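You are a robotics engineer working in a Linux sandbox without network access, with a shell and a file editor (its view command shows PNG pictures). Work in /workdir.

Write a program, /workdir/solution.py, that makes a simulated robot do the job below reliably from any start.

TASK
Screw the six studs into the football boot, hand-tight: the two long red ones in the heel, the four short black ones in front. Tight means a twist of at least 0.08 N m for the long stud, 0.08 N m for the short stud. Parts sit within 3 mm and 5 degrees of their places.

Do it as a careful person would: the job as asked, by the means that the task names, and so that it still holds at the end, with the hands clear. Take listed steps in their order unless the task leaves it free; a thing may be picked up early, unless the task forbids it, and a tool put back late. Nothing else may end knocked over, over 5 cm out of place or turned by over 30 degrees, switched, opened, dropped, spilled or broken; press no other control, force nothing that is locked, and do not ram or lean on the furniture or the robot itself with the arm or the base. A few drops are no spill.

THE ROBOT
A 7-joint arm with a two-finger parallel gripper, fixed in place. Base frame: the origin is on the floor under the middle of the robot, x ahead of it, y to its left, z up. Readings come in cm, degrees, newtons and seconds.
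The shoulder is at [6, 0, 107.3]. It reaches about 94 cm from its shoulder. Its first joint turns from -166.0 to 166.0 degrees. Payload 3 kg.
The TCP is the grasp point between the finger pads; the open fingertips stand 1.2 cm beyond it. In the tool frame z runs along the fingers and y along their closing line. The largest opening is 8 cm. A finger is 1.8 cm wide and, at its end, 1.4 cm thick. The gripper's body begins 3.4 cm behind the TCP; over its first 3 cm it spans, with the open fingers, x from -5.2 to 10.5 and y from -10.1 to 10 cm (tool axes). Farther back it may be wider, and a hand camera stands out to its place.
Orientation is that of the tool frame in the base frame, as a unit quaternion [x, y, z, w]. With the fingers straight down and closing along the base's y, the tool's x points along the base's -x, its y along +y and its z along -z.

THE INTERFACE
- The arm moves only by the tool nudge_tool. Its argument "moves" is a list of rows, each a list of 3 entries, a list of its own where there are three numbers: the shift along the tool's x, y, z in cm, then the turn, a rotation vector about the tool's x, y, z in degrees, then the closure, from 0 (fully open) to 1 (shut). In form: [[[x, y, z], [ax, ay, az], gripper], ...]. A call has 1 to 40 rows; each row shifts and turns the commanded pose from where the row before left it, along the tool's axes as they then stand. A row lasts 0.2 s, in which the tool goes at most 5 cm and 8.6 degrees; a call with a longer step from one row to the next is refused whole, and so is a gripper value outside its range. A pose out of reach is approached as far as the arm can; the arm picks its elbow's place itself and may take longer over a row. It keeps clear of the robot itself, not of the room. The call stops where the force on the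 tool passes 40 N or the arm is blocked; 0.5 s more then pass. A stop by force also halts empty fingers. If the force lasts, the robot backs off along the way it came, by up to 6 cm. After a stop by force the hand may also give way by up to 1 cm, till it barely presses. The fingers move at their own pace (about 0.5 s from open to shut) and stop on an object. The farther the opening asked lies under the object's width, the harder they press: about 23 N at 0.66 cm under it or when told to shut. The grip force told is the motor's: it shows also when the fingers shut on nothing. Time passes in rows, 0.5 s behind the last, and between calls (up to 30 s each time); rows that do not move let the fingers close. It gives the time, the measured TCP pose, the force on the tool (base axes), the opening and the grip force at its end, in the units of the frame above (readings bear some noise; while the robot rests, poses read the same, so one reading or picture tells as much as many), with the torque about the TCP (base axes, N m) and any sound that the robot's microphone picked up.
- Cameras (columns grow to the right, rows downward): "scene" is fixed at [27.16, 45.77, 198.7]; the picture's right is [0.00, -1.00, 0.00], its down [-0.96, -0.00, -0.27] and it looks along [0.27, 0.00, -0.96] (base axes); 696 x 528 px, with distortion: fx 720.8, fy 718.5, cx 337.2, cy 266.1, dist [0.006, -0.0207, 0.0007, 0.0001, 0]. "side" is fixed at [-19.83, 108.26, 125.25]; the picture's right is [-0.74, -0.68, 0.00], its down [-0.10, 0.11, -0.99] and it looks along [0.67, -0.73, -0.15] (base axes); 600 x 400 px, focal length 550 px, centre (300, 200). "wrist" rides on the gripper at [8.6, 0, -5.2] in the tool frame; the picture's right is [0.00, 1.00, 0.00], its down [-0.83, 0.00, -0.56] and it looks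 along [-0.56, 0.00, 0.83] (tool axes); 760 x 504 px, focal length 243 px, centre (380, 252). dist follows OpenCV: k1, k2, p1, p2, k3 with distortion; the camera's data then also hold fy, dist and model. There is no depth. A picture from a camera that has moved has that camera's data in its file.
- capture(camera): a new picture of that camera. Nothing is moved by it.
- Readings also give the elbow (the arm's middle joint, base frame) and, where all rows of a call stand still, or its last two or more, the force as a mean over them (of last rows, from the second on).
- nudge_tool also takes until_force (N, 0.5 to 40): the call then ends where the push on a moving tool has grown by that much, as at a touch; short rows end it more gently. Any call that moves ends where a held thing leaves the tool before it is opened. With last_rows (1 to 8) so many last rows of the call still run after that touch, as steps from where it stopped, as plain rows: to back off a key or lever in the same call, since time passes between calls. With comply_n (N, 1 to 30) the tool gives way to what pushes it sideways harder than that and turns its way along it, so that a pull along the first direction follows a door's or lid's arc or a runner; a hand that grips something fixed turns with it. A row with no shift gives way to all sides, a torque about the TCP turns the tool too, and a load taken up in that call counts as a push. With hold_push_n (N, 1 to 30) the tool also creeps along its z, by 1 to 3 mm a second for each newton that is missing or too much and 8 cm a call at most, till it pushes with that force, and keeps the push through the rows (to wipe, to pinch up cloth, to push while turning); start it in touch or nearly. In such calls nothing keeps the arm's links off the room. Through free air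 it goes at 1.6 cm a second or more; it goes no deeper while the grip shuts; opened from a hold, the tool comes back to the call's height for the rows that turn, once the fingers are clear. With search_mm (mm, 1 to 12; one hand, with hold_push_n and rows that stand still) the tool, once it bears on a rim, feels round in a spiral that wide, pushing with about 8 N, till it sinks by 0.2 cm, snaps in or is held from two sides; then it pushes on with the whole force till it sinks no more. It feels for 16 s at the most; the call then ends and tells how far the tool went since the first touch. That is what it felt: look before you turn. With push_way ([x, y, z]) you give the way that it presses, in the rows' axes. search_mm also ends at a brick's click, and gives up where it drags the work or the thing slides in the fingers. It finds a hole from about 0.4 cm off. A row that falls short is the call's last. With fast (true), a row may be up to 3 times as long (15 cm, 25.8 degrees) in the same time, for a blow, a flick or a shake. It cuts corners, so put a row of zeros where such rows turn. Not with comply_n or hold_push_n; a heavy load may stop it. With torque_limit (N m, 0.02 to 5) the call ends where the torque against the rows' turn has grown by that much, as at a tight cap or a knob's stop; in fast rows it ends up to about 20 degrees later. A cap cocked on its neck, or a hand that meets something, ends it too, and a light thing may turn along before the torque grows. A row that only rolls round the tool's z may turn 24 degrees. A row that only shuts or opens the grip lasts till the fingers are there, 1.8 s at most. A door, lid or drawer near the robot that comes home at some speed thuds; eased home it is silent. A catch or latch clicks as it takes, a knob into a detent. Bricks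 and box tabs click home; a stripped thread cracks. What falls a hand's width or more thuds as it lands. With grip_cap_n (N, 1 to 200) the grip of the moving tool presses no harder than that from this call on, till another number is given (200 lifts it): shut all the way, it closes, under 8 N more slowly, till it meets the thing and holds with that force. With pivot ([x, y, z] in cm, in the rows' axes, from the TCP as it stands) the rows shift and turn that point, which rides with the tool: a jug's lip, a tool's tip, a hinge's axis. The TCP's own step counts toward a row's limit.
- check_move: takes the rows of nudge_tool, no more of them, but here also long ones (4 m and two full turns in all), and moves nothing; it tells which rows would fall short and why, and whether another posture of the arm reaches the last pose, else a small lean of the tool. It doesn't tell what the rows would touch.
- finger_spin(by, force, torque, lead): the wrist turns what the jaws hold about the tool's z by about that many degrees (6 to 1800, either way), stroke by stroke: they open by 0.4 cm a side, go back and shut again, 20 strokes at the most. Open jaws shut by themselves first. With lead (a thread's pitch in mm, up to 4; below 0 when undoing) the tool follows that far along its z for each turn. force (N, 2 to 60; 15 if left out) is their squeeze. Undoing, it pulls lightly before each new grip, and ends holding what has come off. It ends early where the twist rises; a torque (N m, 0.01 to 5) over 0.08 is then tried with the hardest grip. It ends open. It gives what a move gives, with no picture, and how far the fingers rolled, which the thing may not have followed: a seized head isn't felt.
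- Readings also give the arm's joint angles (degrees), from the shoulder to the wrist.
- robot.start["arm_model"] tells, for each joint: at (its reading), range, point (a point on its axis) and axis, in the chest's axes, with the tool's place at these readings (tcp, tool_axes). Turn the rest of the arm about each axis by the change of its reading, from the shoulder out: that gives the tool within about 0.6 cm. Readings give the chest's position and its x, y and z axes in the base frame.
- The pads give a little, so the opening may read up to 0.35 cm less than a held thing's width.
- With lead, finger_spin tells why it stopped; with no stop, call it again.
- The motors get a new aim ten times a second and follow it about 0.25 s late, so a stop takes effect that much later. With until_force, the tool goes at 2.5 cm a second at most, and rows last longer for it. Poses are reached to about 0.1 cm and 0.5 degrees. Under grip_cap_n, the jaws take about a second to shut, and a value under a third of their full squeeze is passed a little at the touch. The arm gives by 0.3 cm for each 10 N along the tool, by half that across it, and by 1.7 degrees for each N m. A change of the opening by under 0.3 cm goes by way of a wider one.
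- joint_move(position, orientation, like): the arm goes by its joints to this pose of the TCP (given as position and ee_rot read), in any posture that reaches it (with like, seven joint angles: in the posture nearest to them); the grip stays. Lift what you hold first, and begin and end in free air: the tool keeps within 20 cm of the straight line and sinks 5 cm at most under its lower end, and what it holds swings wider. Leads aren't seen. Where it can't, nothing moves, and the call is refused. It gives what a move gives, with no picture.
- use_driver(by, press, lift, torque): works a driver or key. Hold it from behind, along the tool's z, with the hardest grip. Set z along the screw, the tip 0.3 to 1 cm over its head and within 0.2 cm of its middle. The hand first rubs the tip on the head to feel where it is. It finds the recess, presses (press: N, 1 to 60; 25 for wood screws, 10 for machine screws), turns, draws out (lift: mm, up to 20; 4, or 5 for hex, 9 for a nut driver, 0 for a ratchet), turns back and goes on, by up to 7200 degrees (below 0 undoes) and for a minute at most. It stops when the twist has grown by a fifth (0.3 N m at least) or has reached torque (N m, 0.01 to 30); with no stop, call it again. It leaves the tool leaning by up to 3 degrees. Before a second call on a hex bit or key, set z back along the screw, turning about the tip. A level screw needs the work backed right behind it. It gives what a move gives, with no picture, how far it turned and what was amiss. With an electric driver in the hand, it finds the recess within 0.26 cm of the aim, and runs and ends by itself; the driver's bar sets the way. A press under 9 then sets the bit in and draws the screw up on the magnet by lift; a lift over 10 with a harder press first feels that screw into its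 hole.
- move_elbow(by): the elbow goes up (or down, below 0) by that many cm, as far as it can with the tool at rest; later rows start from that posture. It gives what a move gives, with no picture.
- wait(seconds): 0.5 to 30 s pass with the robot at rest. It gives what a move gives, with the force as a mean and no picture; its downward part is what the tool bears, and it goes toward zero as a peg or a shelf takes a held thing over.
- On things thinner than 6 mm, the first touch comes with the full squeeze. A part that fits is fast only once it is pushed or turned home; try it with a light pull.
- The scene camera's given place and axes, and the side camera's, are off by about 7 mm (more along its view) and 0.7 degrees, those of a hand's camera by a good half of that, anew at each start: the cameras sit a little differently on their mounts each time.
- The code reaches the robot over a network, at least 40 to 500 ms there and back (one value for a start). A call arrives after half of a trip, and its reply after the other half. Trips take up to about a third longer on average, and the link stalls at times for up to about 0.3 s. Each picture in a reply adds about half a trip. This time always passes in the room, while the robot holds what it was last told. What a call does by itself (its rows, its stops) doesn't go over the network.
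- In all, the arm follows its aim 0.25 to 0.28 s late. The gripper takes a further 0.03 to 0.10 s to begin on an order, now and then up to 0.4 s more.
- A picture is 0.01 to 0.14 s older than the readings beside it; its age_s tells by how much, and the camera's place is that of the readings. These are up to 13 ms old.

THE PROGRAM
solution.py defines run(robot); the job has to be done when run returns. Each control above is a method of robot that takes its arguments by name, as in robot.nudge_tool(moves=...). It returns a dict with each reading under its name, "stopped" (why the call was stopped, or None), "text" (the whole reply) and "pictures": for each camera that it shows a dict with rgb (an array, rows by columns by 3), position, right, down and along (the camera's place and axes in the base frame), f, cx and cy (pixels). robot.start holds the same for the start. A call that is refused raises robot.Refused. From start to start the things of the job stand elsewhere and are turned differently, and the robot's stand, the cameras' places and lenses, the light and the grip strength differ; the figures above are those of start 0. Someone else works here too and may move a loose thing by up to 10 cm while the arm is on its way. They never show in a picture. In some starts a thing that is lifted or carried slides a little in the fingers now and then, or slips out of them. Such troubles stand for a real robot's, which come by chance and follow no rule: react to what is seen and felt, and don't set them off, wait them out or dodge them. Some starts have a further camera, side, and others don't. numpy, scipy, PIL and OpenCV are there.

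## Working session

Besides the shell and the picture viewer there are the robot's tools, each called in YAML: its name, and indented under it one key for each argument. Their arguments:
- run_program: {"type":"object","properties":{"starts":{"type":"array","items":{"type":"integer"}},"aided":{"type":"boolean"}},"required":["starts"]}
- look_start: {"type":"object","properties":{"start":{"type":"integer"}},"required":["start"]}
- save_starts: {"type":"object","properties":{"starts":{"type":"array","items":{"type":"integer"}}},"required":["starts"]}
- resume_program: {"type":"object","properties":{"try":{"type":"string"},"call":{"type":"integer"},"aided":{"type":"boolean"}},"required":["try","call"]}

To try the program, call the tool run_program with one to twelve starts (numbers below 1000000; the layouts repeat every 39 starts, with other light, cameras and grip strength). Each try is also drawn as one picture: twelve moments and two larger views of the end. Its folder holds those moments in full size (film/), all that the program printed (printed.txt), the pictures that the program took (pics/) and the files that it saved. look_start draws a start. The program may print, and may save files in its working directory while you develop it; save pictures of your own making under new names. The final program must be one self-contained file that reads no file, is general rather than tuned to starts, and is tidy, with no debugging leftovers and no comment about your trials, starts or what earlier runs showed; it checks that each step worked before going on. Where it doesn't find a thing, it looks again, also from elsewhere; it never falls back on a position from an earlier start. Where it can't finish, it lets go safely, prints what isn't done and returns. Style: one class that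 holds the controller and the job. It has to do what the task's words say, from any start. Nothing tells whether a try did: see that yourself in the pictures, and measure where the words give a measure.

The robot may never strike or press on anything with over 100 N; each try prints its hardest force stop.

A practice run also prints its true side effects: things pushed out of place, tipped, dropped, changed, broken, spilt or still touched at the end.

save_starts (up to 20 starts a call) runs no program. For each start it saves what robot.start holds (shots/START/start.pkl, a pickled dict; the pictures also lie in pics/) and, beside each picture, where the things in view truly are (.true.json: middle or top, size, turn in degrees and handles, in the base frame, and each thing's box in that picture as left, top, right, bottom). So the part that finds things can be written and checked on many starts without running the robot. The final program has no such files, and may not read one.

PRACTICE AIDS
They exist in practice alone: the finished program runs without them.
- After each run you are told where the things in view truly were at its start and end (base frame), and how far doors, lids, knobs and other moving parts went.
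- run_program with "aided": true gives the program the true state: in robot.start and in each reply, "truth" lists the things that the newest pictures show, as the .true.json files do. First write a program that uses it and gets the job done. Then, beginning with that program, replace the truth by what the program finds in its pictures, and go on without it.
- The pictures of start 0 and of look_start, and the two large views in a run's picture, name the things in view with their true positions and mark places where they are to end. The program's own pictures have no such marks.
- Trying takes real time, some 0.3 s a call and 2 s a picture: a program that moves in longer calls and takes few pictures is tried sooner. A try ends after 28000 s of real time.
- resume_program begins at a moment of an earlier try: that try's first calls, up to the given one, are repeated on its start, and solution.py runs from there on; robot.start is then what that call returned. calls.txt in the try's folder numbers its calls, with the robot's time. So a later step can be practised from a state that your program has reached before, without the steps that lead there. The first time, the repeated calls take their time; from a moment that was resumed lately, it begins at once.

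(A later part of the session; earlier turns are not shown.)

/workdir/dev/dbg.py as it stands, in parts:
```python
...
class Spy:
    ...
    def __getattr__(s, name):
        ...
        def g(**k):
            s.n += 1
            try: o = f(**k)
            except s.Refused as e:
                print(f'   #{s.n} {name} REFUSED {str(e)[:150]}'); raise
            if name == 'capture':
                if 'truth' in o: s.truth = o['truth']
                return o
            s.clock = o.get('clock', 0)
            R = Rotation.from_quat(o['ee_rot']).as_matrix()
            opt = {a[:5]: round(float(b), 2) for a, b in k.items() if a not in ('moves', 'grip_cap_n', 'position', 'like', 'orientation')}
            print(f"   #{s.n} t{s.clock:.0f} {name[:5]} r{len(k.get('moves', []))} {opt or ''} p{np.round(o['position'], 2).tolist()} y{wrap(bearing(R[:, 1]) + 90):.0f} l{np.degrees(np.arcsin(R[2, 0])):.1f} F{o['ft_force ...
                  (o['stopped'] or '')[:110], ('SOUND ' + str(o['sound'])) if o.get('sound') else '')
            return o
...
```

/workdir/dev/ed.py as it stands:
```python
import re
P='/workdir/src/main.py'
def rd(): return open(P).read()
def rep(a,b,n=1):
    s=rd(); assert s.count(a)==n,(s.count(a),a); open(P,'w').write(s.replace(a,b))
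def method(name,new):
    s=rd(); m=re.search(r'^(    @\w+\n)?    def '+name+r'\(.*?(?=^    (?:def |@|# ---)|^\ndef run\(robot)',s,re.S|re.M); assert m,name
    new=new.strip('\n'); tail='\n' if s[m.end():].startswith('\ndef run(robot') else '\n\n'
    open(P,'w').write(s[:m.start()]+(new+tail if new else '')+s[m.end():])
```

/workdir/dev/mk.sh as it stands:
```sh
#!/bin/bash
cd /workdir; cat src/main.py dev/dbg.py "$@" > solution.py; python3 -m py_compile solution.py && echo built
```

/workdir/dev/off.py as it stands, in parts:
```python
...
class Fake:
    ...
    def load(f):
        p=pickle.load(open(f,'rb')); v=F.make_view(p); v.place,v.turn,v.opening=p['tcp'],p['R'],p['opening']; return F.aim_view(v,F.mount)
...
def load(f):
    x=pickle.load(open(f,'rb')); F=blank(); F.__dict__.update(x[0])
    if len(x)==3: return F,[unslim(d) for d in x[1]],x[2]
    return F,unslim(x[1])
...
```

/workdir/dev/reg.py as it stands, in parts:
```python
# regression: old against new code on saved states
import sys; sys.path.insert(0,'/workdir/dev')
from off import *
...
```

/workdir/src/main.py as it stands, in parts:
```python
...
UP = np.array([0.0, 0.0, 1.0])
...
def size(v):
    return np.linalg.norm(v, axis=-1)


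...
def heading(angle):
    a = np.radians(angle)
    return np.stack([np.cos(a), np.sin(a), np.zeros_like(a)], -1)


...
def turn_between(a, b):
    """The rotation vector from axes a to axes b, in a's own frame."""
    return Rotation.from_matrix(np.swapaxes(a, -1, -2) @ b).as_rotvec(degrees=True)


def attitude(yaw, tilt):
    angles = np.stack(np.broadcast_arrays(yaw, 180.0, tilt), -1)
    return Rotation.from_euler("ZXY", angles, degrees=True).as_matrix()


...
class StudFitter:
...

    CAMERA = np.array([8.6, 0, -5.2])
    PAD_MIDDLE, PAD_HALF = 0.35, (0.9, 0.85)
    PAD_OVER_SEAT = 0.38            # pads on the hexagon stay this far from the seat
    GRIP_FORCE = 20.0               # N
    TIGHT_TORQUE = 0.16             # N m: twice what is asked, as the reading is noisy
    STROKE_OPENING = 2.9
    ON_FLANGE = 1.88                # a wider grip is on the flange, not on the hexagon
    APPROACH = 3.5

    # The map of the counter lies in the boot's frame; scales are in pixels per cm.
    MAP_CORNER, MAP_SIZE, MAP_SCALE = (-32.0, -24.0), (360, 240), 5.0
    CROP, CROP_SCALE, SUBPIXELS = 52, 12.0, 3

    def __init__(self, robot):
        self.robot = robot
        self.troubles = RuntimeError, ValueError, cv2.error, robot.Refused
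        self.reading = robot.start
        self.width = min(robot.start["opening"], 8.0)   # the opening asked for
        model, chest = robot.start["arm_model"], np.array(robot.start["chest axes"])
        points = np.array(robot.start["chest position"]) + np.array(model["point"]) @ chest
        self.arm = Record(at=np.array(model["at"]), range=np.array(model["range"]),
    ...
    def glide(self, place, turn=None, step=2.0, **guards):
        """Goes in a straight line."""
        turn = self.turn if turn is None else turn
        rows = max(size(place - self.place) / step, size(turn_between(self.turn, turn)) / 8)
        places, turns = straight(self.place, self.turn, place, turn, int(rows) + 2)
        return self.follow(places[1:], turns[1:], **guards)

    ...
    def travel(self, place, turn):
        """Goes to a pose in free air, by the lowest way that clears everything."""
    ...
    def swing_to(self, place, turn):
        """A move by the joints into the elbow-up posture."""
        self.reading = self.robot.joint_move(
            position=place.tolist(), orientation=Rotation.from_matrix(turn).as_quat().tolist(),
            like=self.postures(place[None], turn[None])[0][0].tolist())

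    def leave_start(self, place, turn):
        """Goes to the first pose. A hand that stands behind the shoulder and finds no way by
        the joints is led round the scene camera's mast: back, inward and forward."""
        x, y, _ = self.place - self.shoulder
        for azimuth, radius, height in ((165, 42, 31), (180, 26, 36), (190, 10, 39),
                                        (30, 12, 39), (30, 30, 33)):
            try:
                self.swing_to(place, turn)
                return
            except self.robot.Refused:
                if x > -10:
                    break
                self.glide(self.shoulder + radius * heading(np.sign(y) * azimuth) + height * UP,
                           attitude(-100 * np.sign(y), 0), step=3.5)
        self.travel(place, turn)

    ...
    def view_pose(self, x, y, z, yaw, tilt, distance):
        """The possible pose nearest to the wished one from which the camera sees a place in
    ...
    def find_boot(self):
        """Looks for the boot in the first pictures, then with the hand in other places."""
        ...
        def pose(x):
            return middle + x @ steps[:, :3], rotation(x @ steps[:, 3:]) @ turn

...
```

View /workdir/shots/24/pics/000_side.png

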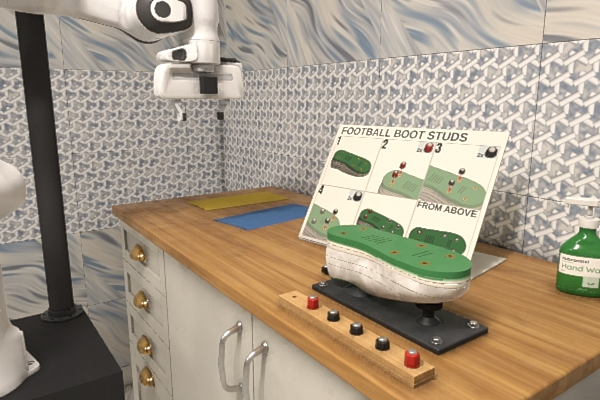

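```bash
cd /workdir; cut -c1-330 runs/026_start212/log.txt
```

```text
   q [43.6, -40.3, 48.7, 106.1, 29.7, 101.4, 91.0] elbow [-10.1  -6.8 134.9] wrist [-14.8  29.4 149.6] j7 [-15.   38.2 138.9] 
[0, 0, 12]
   #1 t3 nudge r9  p[-14.99, 38.23, 131.71] y-180 l-0.0 F[0.0, 0.1, -0.1] M-0.01 o8.0 q3 32 q7 59  
   q [-12.3, -81.8, 31.5, 93.3, 69.7, 146.5, 58.7] elbow [-22.7  10.7 118.8] wrist [-19.6  30.7 152.4] j7 [-15.   38.3 141.7] 
    clock: 2.7 position: [-14.99, 38.23, 131.71] ee_rot: [-0.001, 1.0, 0.0, 0.0] ft_force: [0.0, 0.1, -0.1] moment: [0.01, -0.02, -0.01] opening: 8.0 grip_force: 0.0 joint angles: [-12.3, -81.8, 31.5, 93.3, 69.7, 146.5, 58.7] elbow: [-22.53, 10.71, 118.88] out of 
   #2 t4 nudge r2  p[-14.93, 38.08, 128.88] y-180 l0.1 F[0.1, -1.3, -0.4] M-0.02 o8.0 q3 32 q7 57  
   q [-10.5, -86.1, 32.4, 99.2, 69.5, 145.1, 57.3] elbow [-23.7  10.  116.4] wrist [-19.7  30.6 149.6] j7 [-14.9  38.  138.9] 
[15, 0, 0]
   #3 t6 nudge r10  p[-7.48, 38.2, 128.98] y-180 l-0.0 F[0.2, -0.2, 0.1] M0.03 o8.0 q3 33 q7 46  
   q [-14.8, -85.1, 33.0, 103.5, 62.9, 142.4, 45.5] elbow [-22.7  12.2 116.9] wrist [-13.6  31.9 149.6] j7 [ -7.5  38.2 138.9] 
    clock: 5.5 position: [-7.48, 38.2, 128.98] ee_rot: [-0.001, 1.0, 0.001, 0.0] ft_force: [0.2, -0.2, 0.1] moment: [0.0, 0.0, 0.03] opening: 8.0 grip_force: 0.0 joint angles: [-14.8, -85.1, 33.0, 103.5, 62.9, 142.4, 45.5] elbow: [-22.7, 12.31, 116.87] out of reac
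   #4 t7 nudge r6  p[-15.07, 38.12, 128.71] y-180 l-0.1 F[1.6, 0.7, 0.0] M0.01 o8.0 q3 32 q7 57  
   q [-10.8, -86.6, 32.2, 99.2, 69.9, 145.4, 57.3] elbow [-23.8  10.1 116.1] wrist [-19.9  30.7 149.4] j7 [-15.1  38.1 138.7] 
[0, 15, 0]
   #5 t10 nudge r11  p[-15.01, 47.47, 129.02] y-180 l0.0 F[0.0, 0.1, -0.3] M0.0 o8.0 q3 48 q7 69  
   q [-10.2, -71.5, 48.4, 85.9, 69.1, 130.6, 69.0] elbow [-20.7  11.1 122.5] wrist [-18.1  39.3 149.7] j7 [-15.   47.5 139. ] 
    clock: 9.7 position: [-15.01, 47.47, 129.02] ee_rot: [0.0, 1.0, 0.0, 0.0] ft_force: [0.0, 0.1, -0.3] moment: [0.03, 0.02, 0.0] opening: 8.0 grip_force: 0.0 joint angles: [-10.2, -71.5, 48.4, 85.9, 69.1, 130.6, 69.0] elbow: [-20.97, 10.98, 122.72] out of reach,
   #6 t12 nudge r7  p[-15.12, 38.23, 128.79] y-180 l0.1 F[0.3, -0.7, 0.5] M0.0 o8.0 q3 40 q7 63  
   q [1.2, -78.1, 40.4, 100.7, 62.0, 133.7, 63.4] elbow [-23.7   4.7 120. ] wrist [-19.1  30.3 149.4] j7 [-15.2  38.2 138.8] 
[0, -15, 0]
   #7 t13 nudge r11  p[-14.86, 33.32, 128.73] y-180 l0.1 F[0.7, -0.4, 1.1] M0.01 o8.0 q3 27 q7 52  
   q [-9.1, -90.2, 27.3, 104.6, 64.9, 149.2, 52.0] elbow [-24.6   8.7 114.5] wrist [-20.2  26.3 149.4] j7 [-14.8  33.3 138.7] 
    clock: 13.4 position: [-14.86, 33.32, 128.73] ee_rot: [-0.001, 1.0, 0.002, -0.001] ft_force: [0.7, -0.4, 1.1] moment: [0.02, -0.02, 0.01] opening: 8.0 grip_force: 0.1 joint angles: [-9.1, -90.2, 27.3, 104.6, 64.9, 149.2, 52.0] elbow: [-24.61, 8.71, 114.7] out 
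   #8 t15 nudge r4  p[-14.99, 38.22, 128.94] y-180 l0.1 F[0.5, -0.9, 0.7] M0.0 o8.0 q3 33 q7 58  
   q [-9.7, -85.3, 33.2, 99.0, 69.1, 144.1, 58.0] elbow [-23.7   9.7 116.8] wrist [-19.6  30.7 149.7] j7 [-14.9  38.2 139. ] 
[-20, 0, 0]
   #9 t18 nudge r14  p[-34.96, 38.2, 128.87] y-180 l-0.1 F[0.7, 0.4, 0.4] M0.02 o8.0 q3 38 q7 95  
   q [-3.5, -80.1, 38.0, 76.6, 90.9, 142.5, 95.4] elbow [-23.6   6.9 119.1] wrist [-34.2  29.4 149.6] j7 [-35.   38.2 138.9] 
    clock: 18.2 position: [-34.96, 38.2, 128.87] ee_rot: [-0.001, 1.0, 0.002, 0.001] ft_force: [0.7, 0.4, 0.4] moment: [-0.01, 0.02, 0.02] opening: 8.0 grip_force: 0.1 joint angles: [-3.5, -80.1, 38.0, 76.6, 90.9, 142.5, 95.4] elbow: [-23.83, 7.07, 119.03] joints 
   #10 t22 nudge r14  p[-15.03, 38.26, 128.86] y-180 l0.1 F[0.3, -0.5, -0.1] M-0.03 o8.0 q3 33 q7 58  
   q [-9.6, -85.5, 33.2, 99.2, 69.2, 144.0, 58.0] elbow [-23.8   9.6 116.7] wrist [-19.6  30.7 149.5] j7 [-15.   38.2 138.9] 
[-20, 0, 12]
   #11 t25 nudge r16  p[-32.67, 38.26, 139.33] y-180 l-0.5 F[0.0, -0.2, -0.3] M-0.01 o8.0 q3 42 q7 106  
   q [-12.4, -58.8, 42.3, 48.6, 92.3, 144.8, 105.9] elbow [-16.1  10.5 128.9] wrist [-30.4  29.8 160. ] j7 [-32.7  38.2 149.3] 
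    clock: 25.1 position: [-32.67, 38.26, 139.33] ee_rot: [-0.001, 1.0, 0.001, 0.004] ft_force: [0.0, -0.2, -0.3] moment: [-0.01, -0.02, -0.01] opening: 8.0 grip_force: 0.0 joint angles: [-12.4, -58.8, 42.3, 48.6, 92.3, 144.8, 105.9] elbow: [-16.15, 10.43, 128.64]
   #12 t28 nudge r14  p[-15.02, 38.22, 128.76] y-180 l0.3 F[0.4, 0.9, -0.4] M0.03 o8.0 q3 34 q7 58  
   q [-8.5, -84.7, 34.2, 99.4, 68.4, 143.2, 58.4] elbow [-23.8   9.1 117. ] wrist [-19.4  30.8 149.5] j7 [-14.9  38.3 138.7] 
[15, 0, -12]
   #13 t31 nudge r13  p[-2.71, 38.11, 119.11] y-180 l0.1 F[0.6, 0.6, -0.8] M-0.02 o8.0 q3 38 q7 37  
   q [-14.4, -98.6, 38.0, 121.9, 65.1, 137.7, 36.6] elbow [-23.9  12.9 109. ] wrist [ -9.8  32.8 139.8] j7 [ -2.7  38.1 129.1] 
    clock: 31.3 position: [-2.71, 38.11, 119.11] ee_rot: [-0.002, 1.0, 0.002, -0.001] ft_force: [0.6, 0.6, -0.8] moment: [0.03, -0.01, -0.02] opening: 8.0 grip_force: 0.0 joint angles: [-14.4, -98.6, 38.0, 121.9, 65.1, 137.7, 36.6] elbow: [-23.86, 13.13, 108.91] o
   #14 t34 nudge r11  p[-15.0, 38.22, 128.91] y-180 l-0.3 F[0.4, 0.0, 0.3] M-0.04 o8.0 q3 39 q7 63  
   q [-0.3, -79.1, 39.4, 100.3, 62.6, 135.0, 62.6] elbow [-23.8   5.4 119.5] wrist [-19.2  30.3 149.6] j7 [-15.1  38.2 138.9] 
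```

save_starts:
  starts: [95,134,173,251,290,329,368,407,446,485,127,166,244,283,322,361,400,439,478,517]

```text
shots/95: start.pkl, pics/000_scene.true.json, pics/000_wrist.true.json, pics/000_side.true.json
shots/134: start.pkl, pics/000_scene.true.json, pics/000_wrist.true.json, pics/000_side.true.json
shots/173: start.pkl, pics/000_scene.true.json, pics/000_wrist.true.json, pics/000_side.true.json
shots/251: start.pkl, pics/000_scene.true.json, pics/000_wrist.true.json, pics/000_side.true.json
shots/290: start.pkl, pics/000_scene.true.json, pics/000_wrist.true.json, pics/000_side.true.json
shots/329: start.pkl, pics/000_scene.true.json, pics/000_wrist.true.json, pics/000_side.true.json
shots/368: start.pkl, pics/000_scene.true.json, pics/000_wrist.true.json, pics/000_side.true.json
shots/407: start.pkl, pics/000_scene.true.json, pics/000_wrist.true.json, pics/000_side.true.json
shots/446: start.pkl, pics/000_scene.true.json, pics/000_wrist.true.json, pics/000_side.true.json
shots/485: start.pkl, pics/000_scene.true.json, pics/000_wrist.true.json, pics/000_side.true.json
shots/127: start.pkl, pics/000_scene.true.json, pics/000_wrist.true.json, pics/000_side.true.json
shots/166: start.pkl, pics/000_scene.true.json, pics/000_wrist.true.json, pics/000_side.true.json
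shots/244: start.pkl, pics/000_scene.true.json, pics/000_wrist.true.json, pics/000_side.true.json
shots/283: start.pkl, pics/000_scene.true.json, pics/000_wrist.true.json, pics/000_side.true.json
shots/322: start.pkl, pics/000_scene.true.json, pics/000_wrist.true.json, pics/000_side.true.json
shots/361: start.pkl, pics/000_scene.true.json, pics/000_wrist.true.json, pics/000_side.true.json
shots/400: start.pkl, pics/000_scene.true.json, pics/000_wrist.true.json, pics/000_side.true.json
shots/439: start.pkl, pics/000_scene.true.json, pics/000_wrist.true.json, pics/000_side.true.json
shots/478: start.pkl, pics/000_scene.true.json, pics/000_wrist.true.json, pics/000_side.true.json
shots/517: start.pkl, pics/000_scene.true.json, pics/000_wrist.true.json, pics/000_side.true.json
```

save_starts:
  starts: [55,94,133,172,250,63,102,141,180,258,57,96,135,52,91,76,115,50,89,156]

```text
shots/55: start.pkl, pics/000_scene.true.json, pics/000_wrist.true.json, pics/000_side.true.json
shots/94: start.pkl, pics/000_scene.true.json, pics/000_wrist.true.json, pics/000_side.true.json
shots/133: start.pkl, pics/000_scene.true.json, pics/000_wrist.true.json, pics/000_side.true.json
shots/172: start.pkl, pics/000_scene.true.json, pics/000_wrist.true.json, pics/000_side.true.json
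shots/250: start.pkl, pics/000_scene.true.json, pics/000_wrist.true.json, pics/000_side.true.json
shots/63: start.pkl, pics/000_scene.true.json, pics/000_wrist.true.json, pics/000_side.true.json
shots/102: start.pkl, pics/000_scene.true.json, pics/000_wrist.true.json, pics/000_side.true.json
shots/141: start.pkl, pics/000_scene.true.json, pics/000_wrist.true.json, pics/000_side.true.json
shots/180: start.pkl, pics/000_scene.true.json, pics/000_wrist.true.json, pics/000_side.true.json
shots/258: start.pkl, pics/000_scene.true.json, pics/000_wrist.true.json, pics/000_side.true.json
shots/57: start.pkl, pics/000_scene.true.json, pics/000_wrist.true.json, pics/000_side.true.json
shots/96: start.pkl, pics/000_scene.true.json, pics/000_wrist.true.json, pics/000_side.true.json
shots/135: start.pkl, pics/000_scene.true.json, pics/000_wrist.true.json, pics/000_side.true.json
shots/52: start.pkl, pics/000_scene.true.json, pics/000_wrist.true.json, pics/000_side.true.json
shots/91: start.pkl, pics/000_scene.true.json, pics/000_wrist.true.json, pics/000_side.true.json
shots/76: start.pkl, pics/000_scene.true.json, pics/000_wrist.true.json, pics/000_side.true.json
shots/115: start.pkl, pics/000_scene.true.json, pics/000_wrist.true.json, pics/000_side.true.json
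shots/50: start.pkl, pics/000_scene.true.json, pics/000_wrist.true.json, pics/000_side.true.json
shots/89: start.pkl, pics/000_scene.true.json, pics/000_wrist.true.json, pics/000_side.true.json
shots/156: start.pkl, pics/000_scene.true.json, pics/000_wrist.true.json, pics/000_side.true.json
```

```bash
cd /workdir; cat > /tmp/s.py <<'E'
import pickle,glob,numpy as np,os
rows=[]
for n in sorted(int(x) for x in os.listdir('shots')):
    s=pickle.load(open(f'shots/{n}/start.pkl','rb'))
    p=np.array(s['position']); az=np.degrees(np.arctan2(p[1],p[0]-6))
    rows.append((az,n,n%39,p.round(0).tolist(),np.round(s['joint angles']).astype(int).tolist()))
for r in sorted(rows,reverse=True)[:34]: print('%.0f'%r[0],*r[1:])
for r in sorted(rows)[:3]: print('%.0f'%r[0],*r[1:])
E
python3 /tmp/s.py
```

```text
131 517 10 [-28.0, 40.0, 126.0] [34, -39, 68, 95, 36, 100, 103]
131 56 17 [-23.0, 34.0, 127.0] [49, -44, 52, 107, 34, 102, 100]
130 10 10 [-26.0, 39.0, 130.0] [38, -34, 64, 92, 31, 103, 105]
129 361 10 [-23.0, 36.0, 130.0] [45, -39, 55, 99, 32, 104, 101]
125 94 16 [-21.0, 38.0, 123.0] [46, -40, 56, 111, 32, 94, 97]
125 95 17 [-19.0, 36.0, 125.0] [46, -46, 52, 112, 34, 98, 93]
120 400 10 [-14.0, 35.0, 123.0] [50, -49, 46, 121, 33, 96, 88]
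119 212 17 [-15.0, 38.0, 129.0] [44, -40, 49, 106, 30, 101, 91]
114 17 17 [-15.0, 48.0, 125.0] [72, -8, 38, 99, 5, 87, 110]
113 173 17 [-14.0, 47.0, 122.0] [78, -12, 31, 109, 6, 82, 108]
110 91 13 [-10.0, 44.0, 122.0] [79, -20, 26, 115, 8, 83, 102]
107 250 16 [-11.0, 55.0, 130.0] [114, 6, -8, 78, 1, 96, 106]
107 52 13 [-11.0, 55.0, 129.0] [118, 6, -12, 79, 1, 96, 106]
107 16 16 [-8.0, 47.0, 125.0] [79, -13, 24, 105, 5, 87, 102]
106 290 17 [-6.0, 40.0, 124.0] [76, -29, 24, 120, 11, 87, 96]
102 283 10 [-3.0, 40.0, 127.0] [72, -28, 22, 115, 10, 91, 92]
99 24 24 [-2.0, 47.0, 119.0] [43, -24, 47, 116, 17, 81, 85]
98 446 17 [-1.0, 49.0, 123.0] [42, -20, 47, 109, 14, 85, 86]
97 13 13 [1.0, 40.0, 123.0] [67, -31, 22, 123, 11, 86, 86]
97 18 18 [1.0, 39.0, 125.0] [67, -32, 22, 122, 12, 88, 86]
94 134 17 [2.0, 53.0, 127.0] [71, -5, 22, 96, 2, 90, 93]
93 11 11 [4.0, 44.0, 130.0] [67, -21, 20, 106, 7, 94, 86]
93 37 37 [4.0, 40.0, 123.0] [64, -32, 22, 124, 11, 86, 82]
92 63 24 [4.0, 45.0, 122.0] [66, -22, 22, 118, 8, 83, 85]
92 0 0 [5.0, 37.0, 128.0] [65, -34, 18, 118, 10, 94, 81]
92 166 10 [4.0, 53.0, 125.0] [69, -5, 21, 98, 2, 87, 90]
85 478 10 [10.0, 50.0, 128.0] [68, -9, 15, 98, 2, 92, 83]
85 368 17 [11.0, 51.0, 127.0] [72, -9, 12, 98, 2, 90, 83]
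81 5 5 [12.0, 41.0, 120.0] [76, -26, 4, 126, 2, 80, 80]
78 55 16 [16.0, 46.0, 129.0] [75, -15, 2, 103, 1, 92, 77]
77 36 36 [15.0, 40.0, 120.0] [73, -27, 3, 126, 1, 80, 76]
74 76 37 [20.0, 50.0, 126.0] [73, -6, 1, 98, 0, 88, 74]
74 50 11 [21.0, 50.0, 126.0] [73, -7, 1, 98, 0, 89, 74]
73 322 10 [19.0, 44.0, 125.0] [71, -18, 2, 112, 1, 86, 72]
-35 38 38 [46.0, -28.0, 120.0] [8, -18, -37, 114, -11, 81, -26]
-33 3 3 [37.0, -20.0, 130.0] [-25, -31, -5, 116, -3, 96, -30]
-4 31 31 [52.0, -3.0, 122.0] [-2, -18, -2, 116, -1, 82, -4]
```

```bash
cd /workdir; cp src/main.py src/main_022.py; python3 - <<'E'
import sys; sys.path.insert(0,'/workdir/dev')
from ed import *
method('leave_start', '''    def in_reach(self, place, turn):
        """Whether the hand can go straight to a pose without the arm meeting the robot."""
        row = [((place - self.place) @ self.turn).tolist(), turn_between(self.turn, turn).tolist(),
               1 - self.width / 8]
        return "fall short" not in self.robot.check_move(moves=[row])["text"]

    def leave_start(self, place, turn):
        """Goes to the first pose. An arm that is caught behind the scene camera's mast is led
        round it (back, inward and forward) until it finds a way."""
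        side = np.sign((self.place - self.shoulder)[1])
        detour = [(self.shoulder + radius * heading(side * azimuth) + height * UP,
                   attitude(side * yaw, 0)) for azimuth, radius, height, yaw in self.DETOUR]
        while True:
            try:
                self.swing_to(place, turn)
                return
            except self.robot.Refused:
                free = [i for i, pose in enumerate(detour) if self.in_reach(*pose)]
            if not free or self.in_reach(place, turn):
                self.travel(place, turn)
                return
            self.glide(*detour[free[-1]], step=3.5)
            detour = detour[free[-1] + 1:]
''')
rep('''    APPROACH = 3.5
''','''    APPROACH = 3.5

    # The way round the scene camera's mast, from the shoulder: azimuth, radius, height, yaw.
    DETOUR = [(132, 52, 18, -150), (142, 52, 22, -130), (165, 42, 31, -100), (180, 26, 36, -100),
              (190, 10, 39, -100), (30, 12, 39, -100), (30, 30, 33, -100)]
''')
E
cat > dev/probe.py <<'E'

def DEV(F):
    F.find_boot()
    _ir = F.in_reach
    def ir(p, t):
        o = _ir(p, t); print('     reach', p.round(), o); return o
    F.in_reach = ir
    place, turn = F.view_pose(9, -3, 0, 0, 0, 35)
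    F.leave_start(place, turn)
    print('ARRIVED', size(F.place - place).round(2), F.reading['joint angles'])
    F.travel(*F.view_pose(9, -3, 0, 0, 0, 26))
    F.travel(*F.view_pose(-11, -5, -10, -20, 12, 27))
    print('SECOND', F.reading['joint angles'])
E
dev/mk.sh dev/probe.py
```

```text
built
```

run_program:
  starts: [517,56,10,361,94,95,400,212,173,91,290,446]

```text
start 517: the program ran to its end; ended at 1 s after 2 calls; force stops 0; side effects: none; picture: runs/029_start517/film.png
truly, at the start (base frame, cm): long stud middle [6.0, 72.3, 92.3], turned -51.0 degrees; long stud middle [18.6, 56.8, 92.3], turned -51.0 degrees; short stud middle [-1.6, 81.1, 91.0], turned 153.0 degrees; short stud middle [9.1, 68.4, 92.0], turned -51.0 degrees; short stud middle [12.3, 64.6, 92.0], turned -51.0 degrees; short stud middle [15.4, 60.7, 92.0], turned -51.0 degrees
truly, at the end (base frame, cm): long stud middle [6.0, 72.3, 92.3], turned -51.0 degrees; long stud middle [18.6, 56.8, 92.3], turned -51.0 degrees; short stud middle [-1.6, 81.1, 91.0], turned 153.0 degrees; short stud middle [9.1, 68.4, 92.0], turned -51.0 degrees; short stud middle [12.3, 64.6, 92.0], turned -51.0 degrees; short stud middle [15.4, 60.7, 92.0], turned -51.0 degrees
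                                             ~~~~~~~~~~~~~^^^^^^^
  File "solution.py", line 1552, in ir
    o = _ir(p, t); print('     reach', p.round(), o); return o
  File "solution.py", line 250, in in_reach
    return "fall short" not in self.robot.check_move(moves=[row])["text"]
                               ~~~~~~~~~~~~~~~~~~~~~^^^^^^^^^^^^^
  File "solution.py", line 1484, in g
    R = Rotation.from_quat(o['ee_rot']).as_matrix()
                           ~^^^^^^^^^^
KeyError: 'ee_rot'
done [] calls 2 clock 0

start 56: the program ran to its end; ended at 0 s after 2 calls; force stops 0; side effects: none; picture: runs/029_start56/film.png
truly, at the start (base frame, cm): long stud middle [6.8, 62.2, 92.3], turned -42.0 degrees; long stud middle [27.5, 41.0, 91.2], turned 159.0 degrees; short stud middle [3.1, 65.6, 92.0], turned -42.0 degrees; short stud middle [10.5, 58.9, 92.0], turned -42.0 degrees; short stud middle [14.2, 55.5, 92.0], turned -42.0 degrees; short stud middle [17.9, 52.1, 92.0], turned -42.0 degrees
truly, at the end (base frame, cm): long stud middle [6.8, 62.2, 92.3], turned -42.0 degrees; long stud middle [27.5, 41.0, 91.2], turned 159.0 degrees; short stud middle [3.1, 65.6, 92.0], turned -42.0 degrees; short stud middle [10.5, 58.9, 92.0], turned -42.0 degrees; short stud middle [14.2, 55.5, 92.0], turned -42.0 degrees; short stud middle [17.9, 52.1, 92.0], turned -42.0 degrees
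                                             ~~~~~~~~~~~~~^^^^^^^
  File "solution.py", line 1552, in ir
    o = _ir(p, t); print('     reach', p.round(), o); return o
  File "solution.py", line 250, in in_reach
    return "fall short" not in self.robot.check_move(moves=[row])["text"]
                               ~~~~~~~~~~~~~~~~~~~~~^^^^^^^^^^^^^
  File "solution.py", line 1484, in g
    R = Rotation.from_quat(o['ee_rot']).as_matrix()
                           ~^^^^^^^^^^
KeyError: 'ee_rot'
done [] calls 2 clock 0

start 10: the program ran to its end; ended at 1 s after 2 calls; force stops 0; side effects: none; picture: runs/029_start10/film.png
truly, at the start (base frame, cm): long stud middle [6.0, 72.3, 92.3], turned -51.0 degrees; long stud middle [18.6, 56.8, 92.3], turned -51.0 degrees; short stud middle [-1.6, 81.1, 91.0], turned 153.0 degrees; short stud middle [9.1, 68.4, 92.0], turned -51.0 degrees; short stud middle [12.3, 64.6, 92.0], turned -51.0 degrees; short stud middle [15.4, 60.7, 92.0], turned -51.0 degrees
truly, at the end (base frame, cm): long stud middle [6.0, 72.3, 92.3], turned -51.0 degrees; long stud middle [18.6, 56.8, 92.3], turned -51.0 degrees; short stud middle [-1.6, 81.1, 91.0], turned 153.0 degrees; short stud middle [9.1, 68.4, 92.0], turned -51.0 degrees; short stud middle [12.3, 64.6, 92.0], turned -51.0 degrees; short stud middle [15.4, 60.7, 92.0], turned -51.0 degrees
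                                             ~~~~~~~~~~~~~^^^^^^^
  File "solution.py", line 1552, in ir
    o = _ir(p, t); print('     reach', p.round(), o); return o
  File "solution.py", line 250, in in_reach
    return "fall short" not in self.robot.check_move(moves=[row])["text"]
                               ~~~~~~~~~~~~~~~~~~~~~^^^^^^^^^^^^^
  File "solution.py", line 1484, in g
    R = Rotation.from_quat(o['ee_rot']).as_matrix()
                           ~^^^^^^^^^^
KeyError: 'ee_rot'
done [] calls 2 clock 0

start 361: the program ran to its end; ended at 1 s after 2 calls; force stops 0; side effects: none; picture: runs/029_start361/film.png
truly, at the start (base frame, cm): long stud middle [6.0, 72.3, 92.3], turned -51.0 degrees; long stud middle [18.6, 56.8, 92.3], turned -51.0 degrees; short stud middle [-1.6, 81.1, 91.0], turned 153.0 degrees; short stud middle [9.1, 68.4, 92.0], turned -51.0 degrees; short stud middle [12.3, 64.6, 92.0], turned -51.0 degrees; short stud middle [15.4, 60.7, 92.0], turned -51.0 degrees
truly, at the end (base frame, cm): long stud middle [6.0, 72.3, 92.3], turned -51.0 degrees; long stud middle [18.6, 56.8, 92.3], turned -51.0 degrees; short stud middle [-1.6, 81.1, 91.0], turned 153.0 degrees; short stud middle [9.1, 68.4, 92.0], turned -51.0 degrees; short stud middle [12.3, 64.6, 92.0], turned -51.0 degrees; short stud middle [15.4, 60.7, 92.0], turned -51.0 degrees
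                                             ~~~~~~~~~~~~~^^^^^^^
  File "solution.py", line 1552, in ir
    o = _ir(p, t); print('     reach', p.round(), o); return o
  File "solution.py", line 250, in in_reach
    return "fall short" not in self.robot.check_move(moves=[row])["text"]
                               ~~~~~~~~~~~~~~~~~~~~~^^^^^^^^^^^^^
  File "solution.py", line 1484, in g
    R = Rotation.from_quat(o['ee_rot']).as_matrix()
                           ~^^^^^^^^^^
KeyError: 'ee_rot'
done [] calls 2 clock 0

start 94: the program ran to its end; ended at 0 s after 2 calls; force stops 0; side effects: none; picture: runs/029_start94/film.png
truly, at the start (base frame, cm): long stud middle [14.5, 62.8, 92.3], turned -46.0 degrees; long stud middle [32.0, 44.5, 91.2], turned 130.0 degrees; short stud middle [11.1, 66.4, 92.0], turned -46.0 degrees; short stud middle [18.0, 59.2, 92.0], turned -46.0 degrees; short stud middle [21.5, 55.6, 92.0], turned -46.0 degrees; short stud middle [26.9, 43.9, 90.9], turned 128.0 degrees
truly, at the end (base frame, cm): long stud middle [14.5, 62.8, 92.3], turned -46.0 degrees; long stud middle [32.0, 44.5, 91.2], turned 130.0 degrees; short stud middle [11.1, 66.4, 92.0], turned -46.0 degrees; short stud middle [18.0, 59.2, 92.0], turned -46.0 degrees; short stud middle [21.5, 55.6, 92.0], turned -46.0 degrees; short stud middle [26.9, 43.9, 90.9], turned 128.0 degrees
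                                             ~~~~~~~~~~~~~^^^^^^^
  File "solution.py", line 1552, in ir
    o = _ir(p, t); print('     reach', p.round(), o); return o
  File "solution.py", line 250, in in_reach
    return "fall short" not in self.robot.check_move(moves=[row])["text"]
                               ~~~~~~~~~~~~~~~~~~~~~^^^^^^^^^^^^^
  File "solution.py", line 1484, in g
    R = Rotation.from_quat(o['ee_rot']).as_matrix()
                           ~^^^^^^^^^^
KeyError: 'ee_rot'
done [] calls 2 clock 0

start 95: the program ran to its end; ended at 1 s after 2 calls; force stops 0; side effects: none; picture: runs/029_start95/film.png
truly, at the start (base frame, cm): long stud middle [6.8, 62.2, 92.3], turned -42.0 degrees; long stud middle [27.5, 41.0, 91.2], turned 159.0 degrees; short stud middle [3.1, 65.6, 92.0], turned -42.0 degrees; short stud middle [10.5, 58.9, 92.0], turned -42.0 degrees; short stud middle [14.2, 55.5, 92.0], turned -42.0 degrees; short stud middle [17.9, 52.1, 92.0], turned -42.0 degrees
truly, at the end (base frame, cm): long stud middle [6.8, 62.2, 92.3], turned -42.0 degrees; long stud middle [27.5, 41.0, 91.2], turned 159.0 degrees; short stud middle [3.1, 65.6, 92.0], turned -42.0 degrees; short stud middle [10.5, 58.9, 92.0], turned -42.0 degrees; short stud middle [14.2, 55.5, 92.0], turned -42.0 degrees; short stud middle [17.9, 52.1, 92.0], turned -42.0 degrees
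                                             ~~~~~~~~~~~~~^^^^^^^
  File "solution.py", line 1552, in ir
    o = _ir(p, t); print('     reach', p.round(), o); return o
  File "solution.py", line 250, in in_reach
    return "fall short" not in self.robot.check_move(moves=[row])["text"]
                               ~~~~~~~~~~~~~~~~~~~~~^^^^^^^^^^^^^
  File "solution.py", line 1484, in g
    R = Rotation.from_quat(o['ee_rot']).as_matrix()
                           ~^^^^^^^^^^
KeyError: 'ee_rot'
done [] calls 2 clock 0

start 400: the program ran to its end; ended at 1 s after 2 calls; force stops 0; side effects: none; picture: runs/029_start400/film.png
truly, at the start (base frame, cm): long stud middle [6.0, 72.3, 92.3], turned -51.0 degrees; long stud middle [18.6, 56.8, 92.3], turned -51.0 degrees; short stud middle [-1.6, 81.1, 91.0], turned 153.0 degrees; short stud middle [9.1, 68.4, 92.0], turned -51.0 degrees; short stud middle [12.3, 64.6, 92.0], turned -51.0 degrees; short stud middle [15.4, 60.7, 92.0], turned -51.0 degrees
truly, at the end (base frame, cm): long stud middle [6.0, 72.3, 92.3], turned -51.0 degrees; long stud middle [18.6, 56.8, 92.3], turned -51.0 degrees; short stud middle [-1.6, 81.1, 91.0], turned 153.0 degrees; short stud middle [9.1, 68.4, 92.0], turned -51.0 degrees; short stud middle [12.3, 64.6, 92.0], turned -51.0 degrees; short stud middle [15.4, 60.7, 92.0], turned -51.0 degrees
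                                             ~~~~~~~~~~~~~^^^^^^^
  File "solution.py", line 1552, in ir
    o = _ir(p, t); print('     reach', p.round(), o); return o
  File "solution.py", line 250, in in_reach
    return "fall short" not in self.robot.check_move(moves=[row])["text"]
                               ~~~~~~~~~~~~~~~~~~~~~^^^^^^^^^^^^^
  File "solution.py", line 1484, in g
    R = Rotation.from_quat(o['ee_rot']).as_matrix()
                           ~^^^^^^^^^^
KeyError: 'ee_rot'
done [] calls 2 clock 0

start 212: the program ran to its end; ended at 1 s after 2 calls; force stops 0; side effects: none; picture: runs/029_start212/film.png
truly, at the start (base frame, cm): long stud middle [6.8, 62.2, 92.3], turned -42.0 degrees; long stud middle [27.5, 41.0, 91.2], turned 159.0 degrees; short stud middle [3.1, 65.6, 92.0], turned -42.0 degrees; short stud middle [10.5, 58.9, 92.0], turned -42.0 degrees; short stud middle [14.2, 55.5, 92.0], turned -42.0 degrees; short stud middle [17.9, 52.1, 92.0], turned -42.0 degrees
truly, at the end (base frame, cm): long stud middle [6.8, 62.2, 92.3], turned -42.0 degrees; long stud middle [27.5, 41.0, 91.2], turned 159.0 degrees; short stud middle [3.1, 65.6, 92.0], turned -42.0 degrees; short stud middle [10.5, 58.9, 92.0], turned -42.0 degrees; short stud middle [14.2, 55.5, 92.0], turned -42.0 degrees; short stud middle [17.9, 52.1, 92.0], turned -42.0 degrees
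                                             ~~~~~~~~~~~~~^^^^^^^
  File "solution.py", line 1552, in ir
    o = _ir(p, t); print('     reach', p.round(), o); return o
  File "solution.py", line 250, in in_reach
    return "fall short" not in self.robot.check_move(moves=[row])["text"]
                               ~~~~~~~~~~~~~~~~~~~~~^^^^^^^^^^^^^
  File "solution.py", line 1484, in g
    R = Rotation.from_quat(o['ee_rot']).as_matrix()
                           ~^^^^^^^^^^
KeyError: 'ee_rot'
done [] calls 2 clock 0

start 173: the program ran to its end; ended at 7 s after 3 calls; force stops 0; side effects: none; picture: runs/029_start173/film.png
truly, at the start (base frame, cm): long stud middle [6.8, 62.2, 92.3], turned -42.0 degrees; long stud middle [27.5, 41.0, 91.2], turned 159.0 degrees; short stud middle [3.1, 65.6, 92.0], turned -42.0 degrees; short stud middle [10.5, 58.9, 92.0], turned -42.0 degrees; short stud middle [14.2, 55.5, 92.0], turned -42.0 degrees; short stud middle [17.9, 52.1, 92.0], turned -42.0 degrees; stud block middle [12.4, 57.2, 90.8], turned -42.0 degrees
truly, at the end (base frame, cm): long stud middle [6.8, 62.2, 92.3], turned -42.0 degrees; long stud middle [27.5, 41.0, 91.2], turned 159.0 degrees; short stud middle [3.1, 65.6, 92.0], turned -42.0 degrees; short stud middle [10.5, 58.9, 92.0], turned -42.0 degrees; short stud middle [14.2, 55.5, 92.0], turned -42.0 degrees; short stud middle [17.9, 52.1, 92.0], turned -42.0 degrees; stud block middle [12.4, 57.2, 90.8], turned -42.0 degrees; leaflet middle [23.5, 87.2, 103.3], turned -45.0 degrees
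done [] calls 3 clock 6.6

start 91: the program ran to its end; ended at 0 s after 2 calls; force stops 0; side effects: none; picture: runs/029_start91/film.png
truly, at the start (base frame, cm): long stud middle [21.6, 57.6, 91.2], turned 39.0 degrees; long stud middle [43.5, 55.3, 92.3], turned 2.0 degrees; short stud middle [10.9, 69.6, 91.0], turned 81.0 degrees; short stud middle [28.5, 54.8, 92.0], turned 2.0 degrees; short stud middle [33.5, 55.0, 92.0], turned 2.0 degrees; short stud middle [38.5, 55.1, 92.0], turned 2.0 degrees
truly, at the end (base frame, cm): long stud middle [21.6, 57.6, 91.2], turned 39.0 degrees; long stud middle [43.5, 55.3, 92.3], turned 2.0 degrees; short stud middle [10.9, 69.6, 91.0], turned 81.0 degrees; short stud middle [28.5, 54.8, 92.0], turned 2.0 degrees; short stud middle [33.5, 55.0, 92.0], turned 2.0 degrees; short stud middle [38.5, 55.1, 92.0], turned 2.0 degrees
                                             ~~~~~~~~~~~~~^^^^^^^
  File "solution.py", line 1552, in ir
    o = _ir(p, t); print('     reach', p.round(), o); return o
  File "solution.py", line 250, in in_reach
    return "fall short" not in self.robot.check_move(moves=[row])["text"]
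                               ~~~~~~~~~~~~~~~~~~~~~^^^^^^^^^^^^^
  File "solution.py", line 1484, in g
    R = Rotation.from_quat(o['ee_rot']).as_matrix()
                           ~^^^^^^^^^^
KeyError: 'ee_rot'
done [] calls 2 clock 0

start 290: the program ran to its end; ended at 6 s after 3 calls; force stops 0; side effects: none; picture: runs/029_start290/film.png
truly, at the start (base frame, cm): long stud middle [6.8, 62.2, 92.3], turned -42.0 degrees; long stud middle [27.5, 41.0, 91.2], turned 159.0 degrees; short stud middle [3.1, 65.6, 92.0], turned -42.0 degrees; short stud middle [10.5, 58.9, 92.0], turned -42.0 degrees; short stud middle [14.2, 55.5, 92.0], turned -42.0 degrees; short stud middle [17.9, 52.1, 92.0], turned -42.0 degrees; stud block middle [12.4, 57.2, 90.8], turned -42.0 degrees
truly, at the end (base frame, cm): long stud middle [6.8, 62.2, 92.3], turned -42.0 degrees; long stud middle [27.5, 41.0, 91.2], turned 159.0 degrees; short stud middle [3.1, 65.6, 92.0], turned -42.0 degrees; short stud middle [10.5, 58.9, 92.0], turned -42.0 degrees; short stud middle [14.2, 55.5, 92.0], turned -42.0 degrees; short stud middle [17.9, 52.1, 92.0], turned -42.0 degrees; stud block middle [12.4, 57.2, 90.8], turned -42.0 degrees; leaflet middle [23.5, 87.2, 103.3], turned -45.0 degrees
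truly, parts that move: soap dispenser pump slides from 0 (shut) to 13 (open) mm: -0 at the start, -0 to -0 on the way, -0 at the end
done [] calls 3 clock 6.5

start 446: the program ran to its end; ended at 6 s after 3 calls; force stops 0; side effects: none; picture: runs/029_start446/film.png
truly, at the start (base frame, cm): long stud middle [6.8, 62.2, 92.3], turned -42.0 degrees; long stud middle [27.5, 41.0, 91.2], turned 159.0 degrees; short stud middle [3.1, 65.6, 92.0], turned -42.0 degrees; short stud middle [10.5, 58.9, 92.0], turned -42.0 degrees; short stud middle [14.2, 55.5, 92.0], turned -42.0 degrees; short stud middle [17.9, 52.1, 92.0], turned -42.0 degrees; stud block middle [12.4, 57.2, 90.8], turned -42.0 degrees
truly, at the end (base frame, cm): long stud middle [6.8, 62.2, 92.3], turned -42.0 degrees; long stud middle [27.5, 41.0, 91.2], turned 159.0 degrees; short stud middle [3.1, 65.6, 92.0], turned -42.0 degrees; short stud middle [10.5, 58.9, 92.0], turned -42.0 degrees; short stud middle [14.2, 55.5, 92.0], turned -42.0 degrees; short stud middle [17.9, 52.1, 92.0], turned -42.0 degrees; stud block middle [12.4, 57.2, 90.8], turned -42.0 degrees; leaflet middle [23.5, 87.2, 103.3], turned -45.0 degrees
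truly, parts that move: soap dispenser pump slides from 0 (shut) to 13 (open) mm: -0 at the start, -0 to -0 on the way, -0 at the end
done [] calls 3 clock 6.0
```

```bash
cd /workdir; sed -i "s/if name == 'capture':/if name in ('capture', 'check_move'):/" dev/dbg.py; dev/mk.sh dev/probe.py
```

```text
built
```

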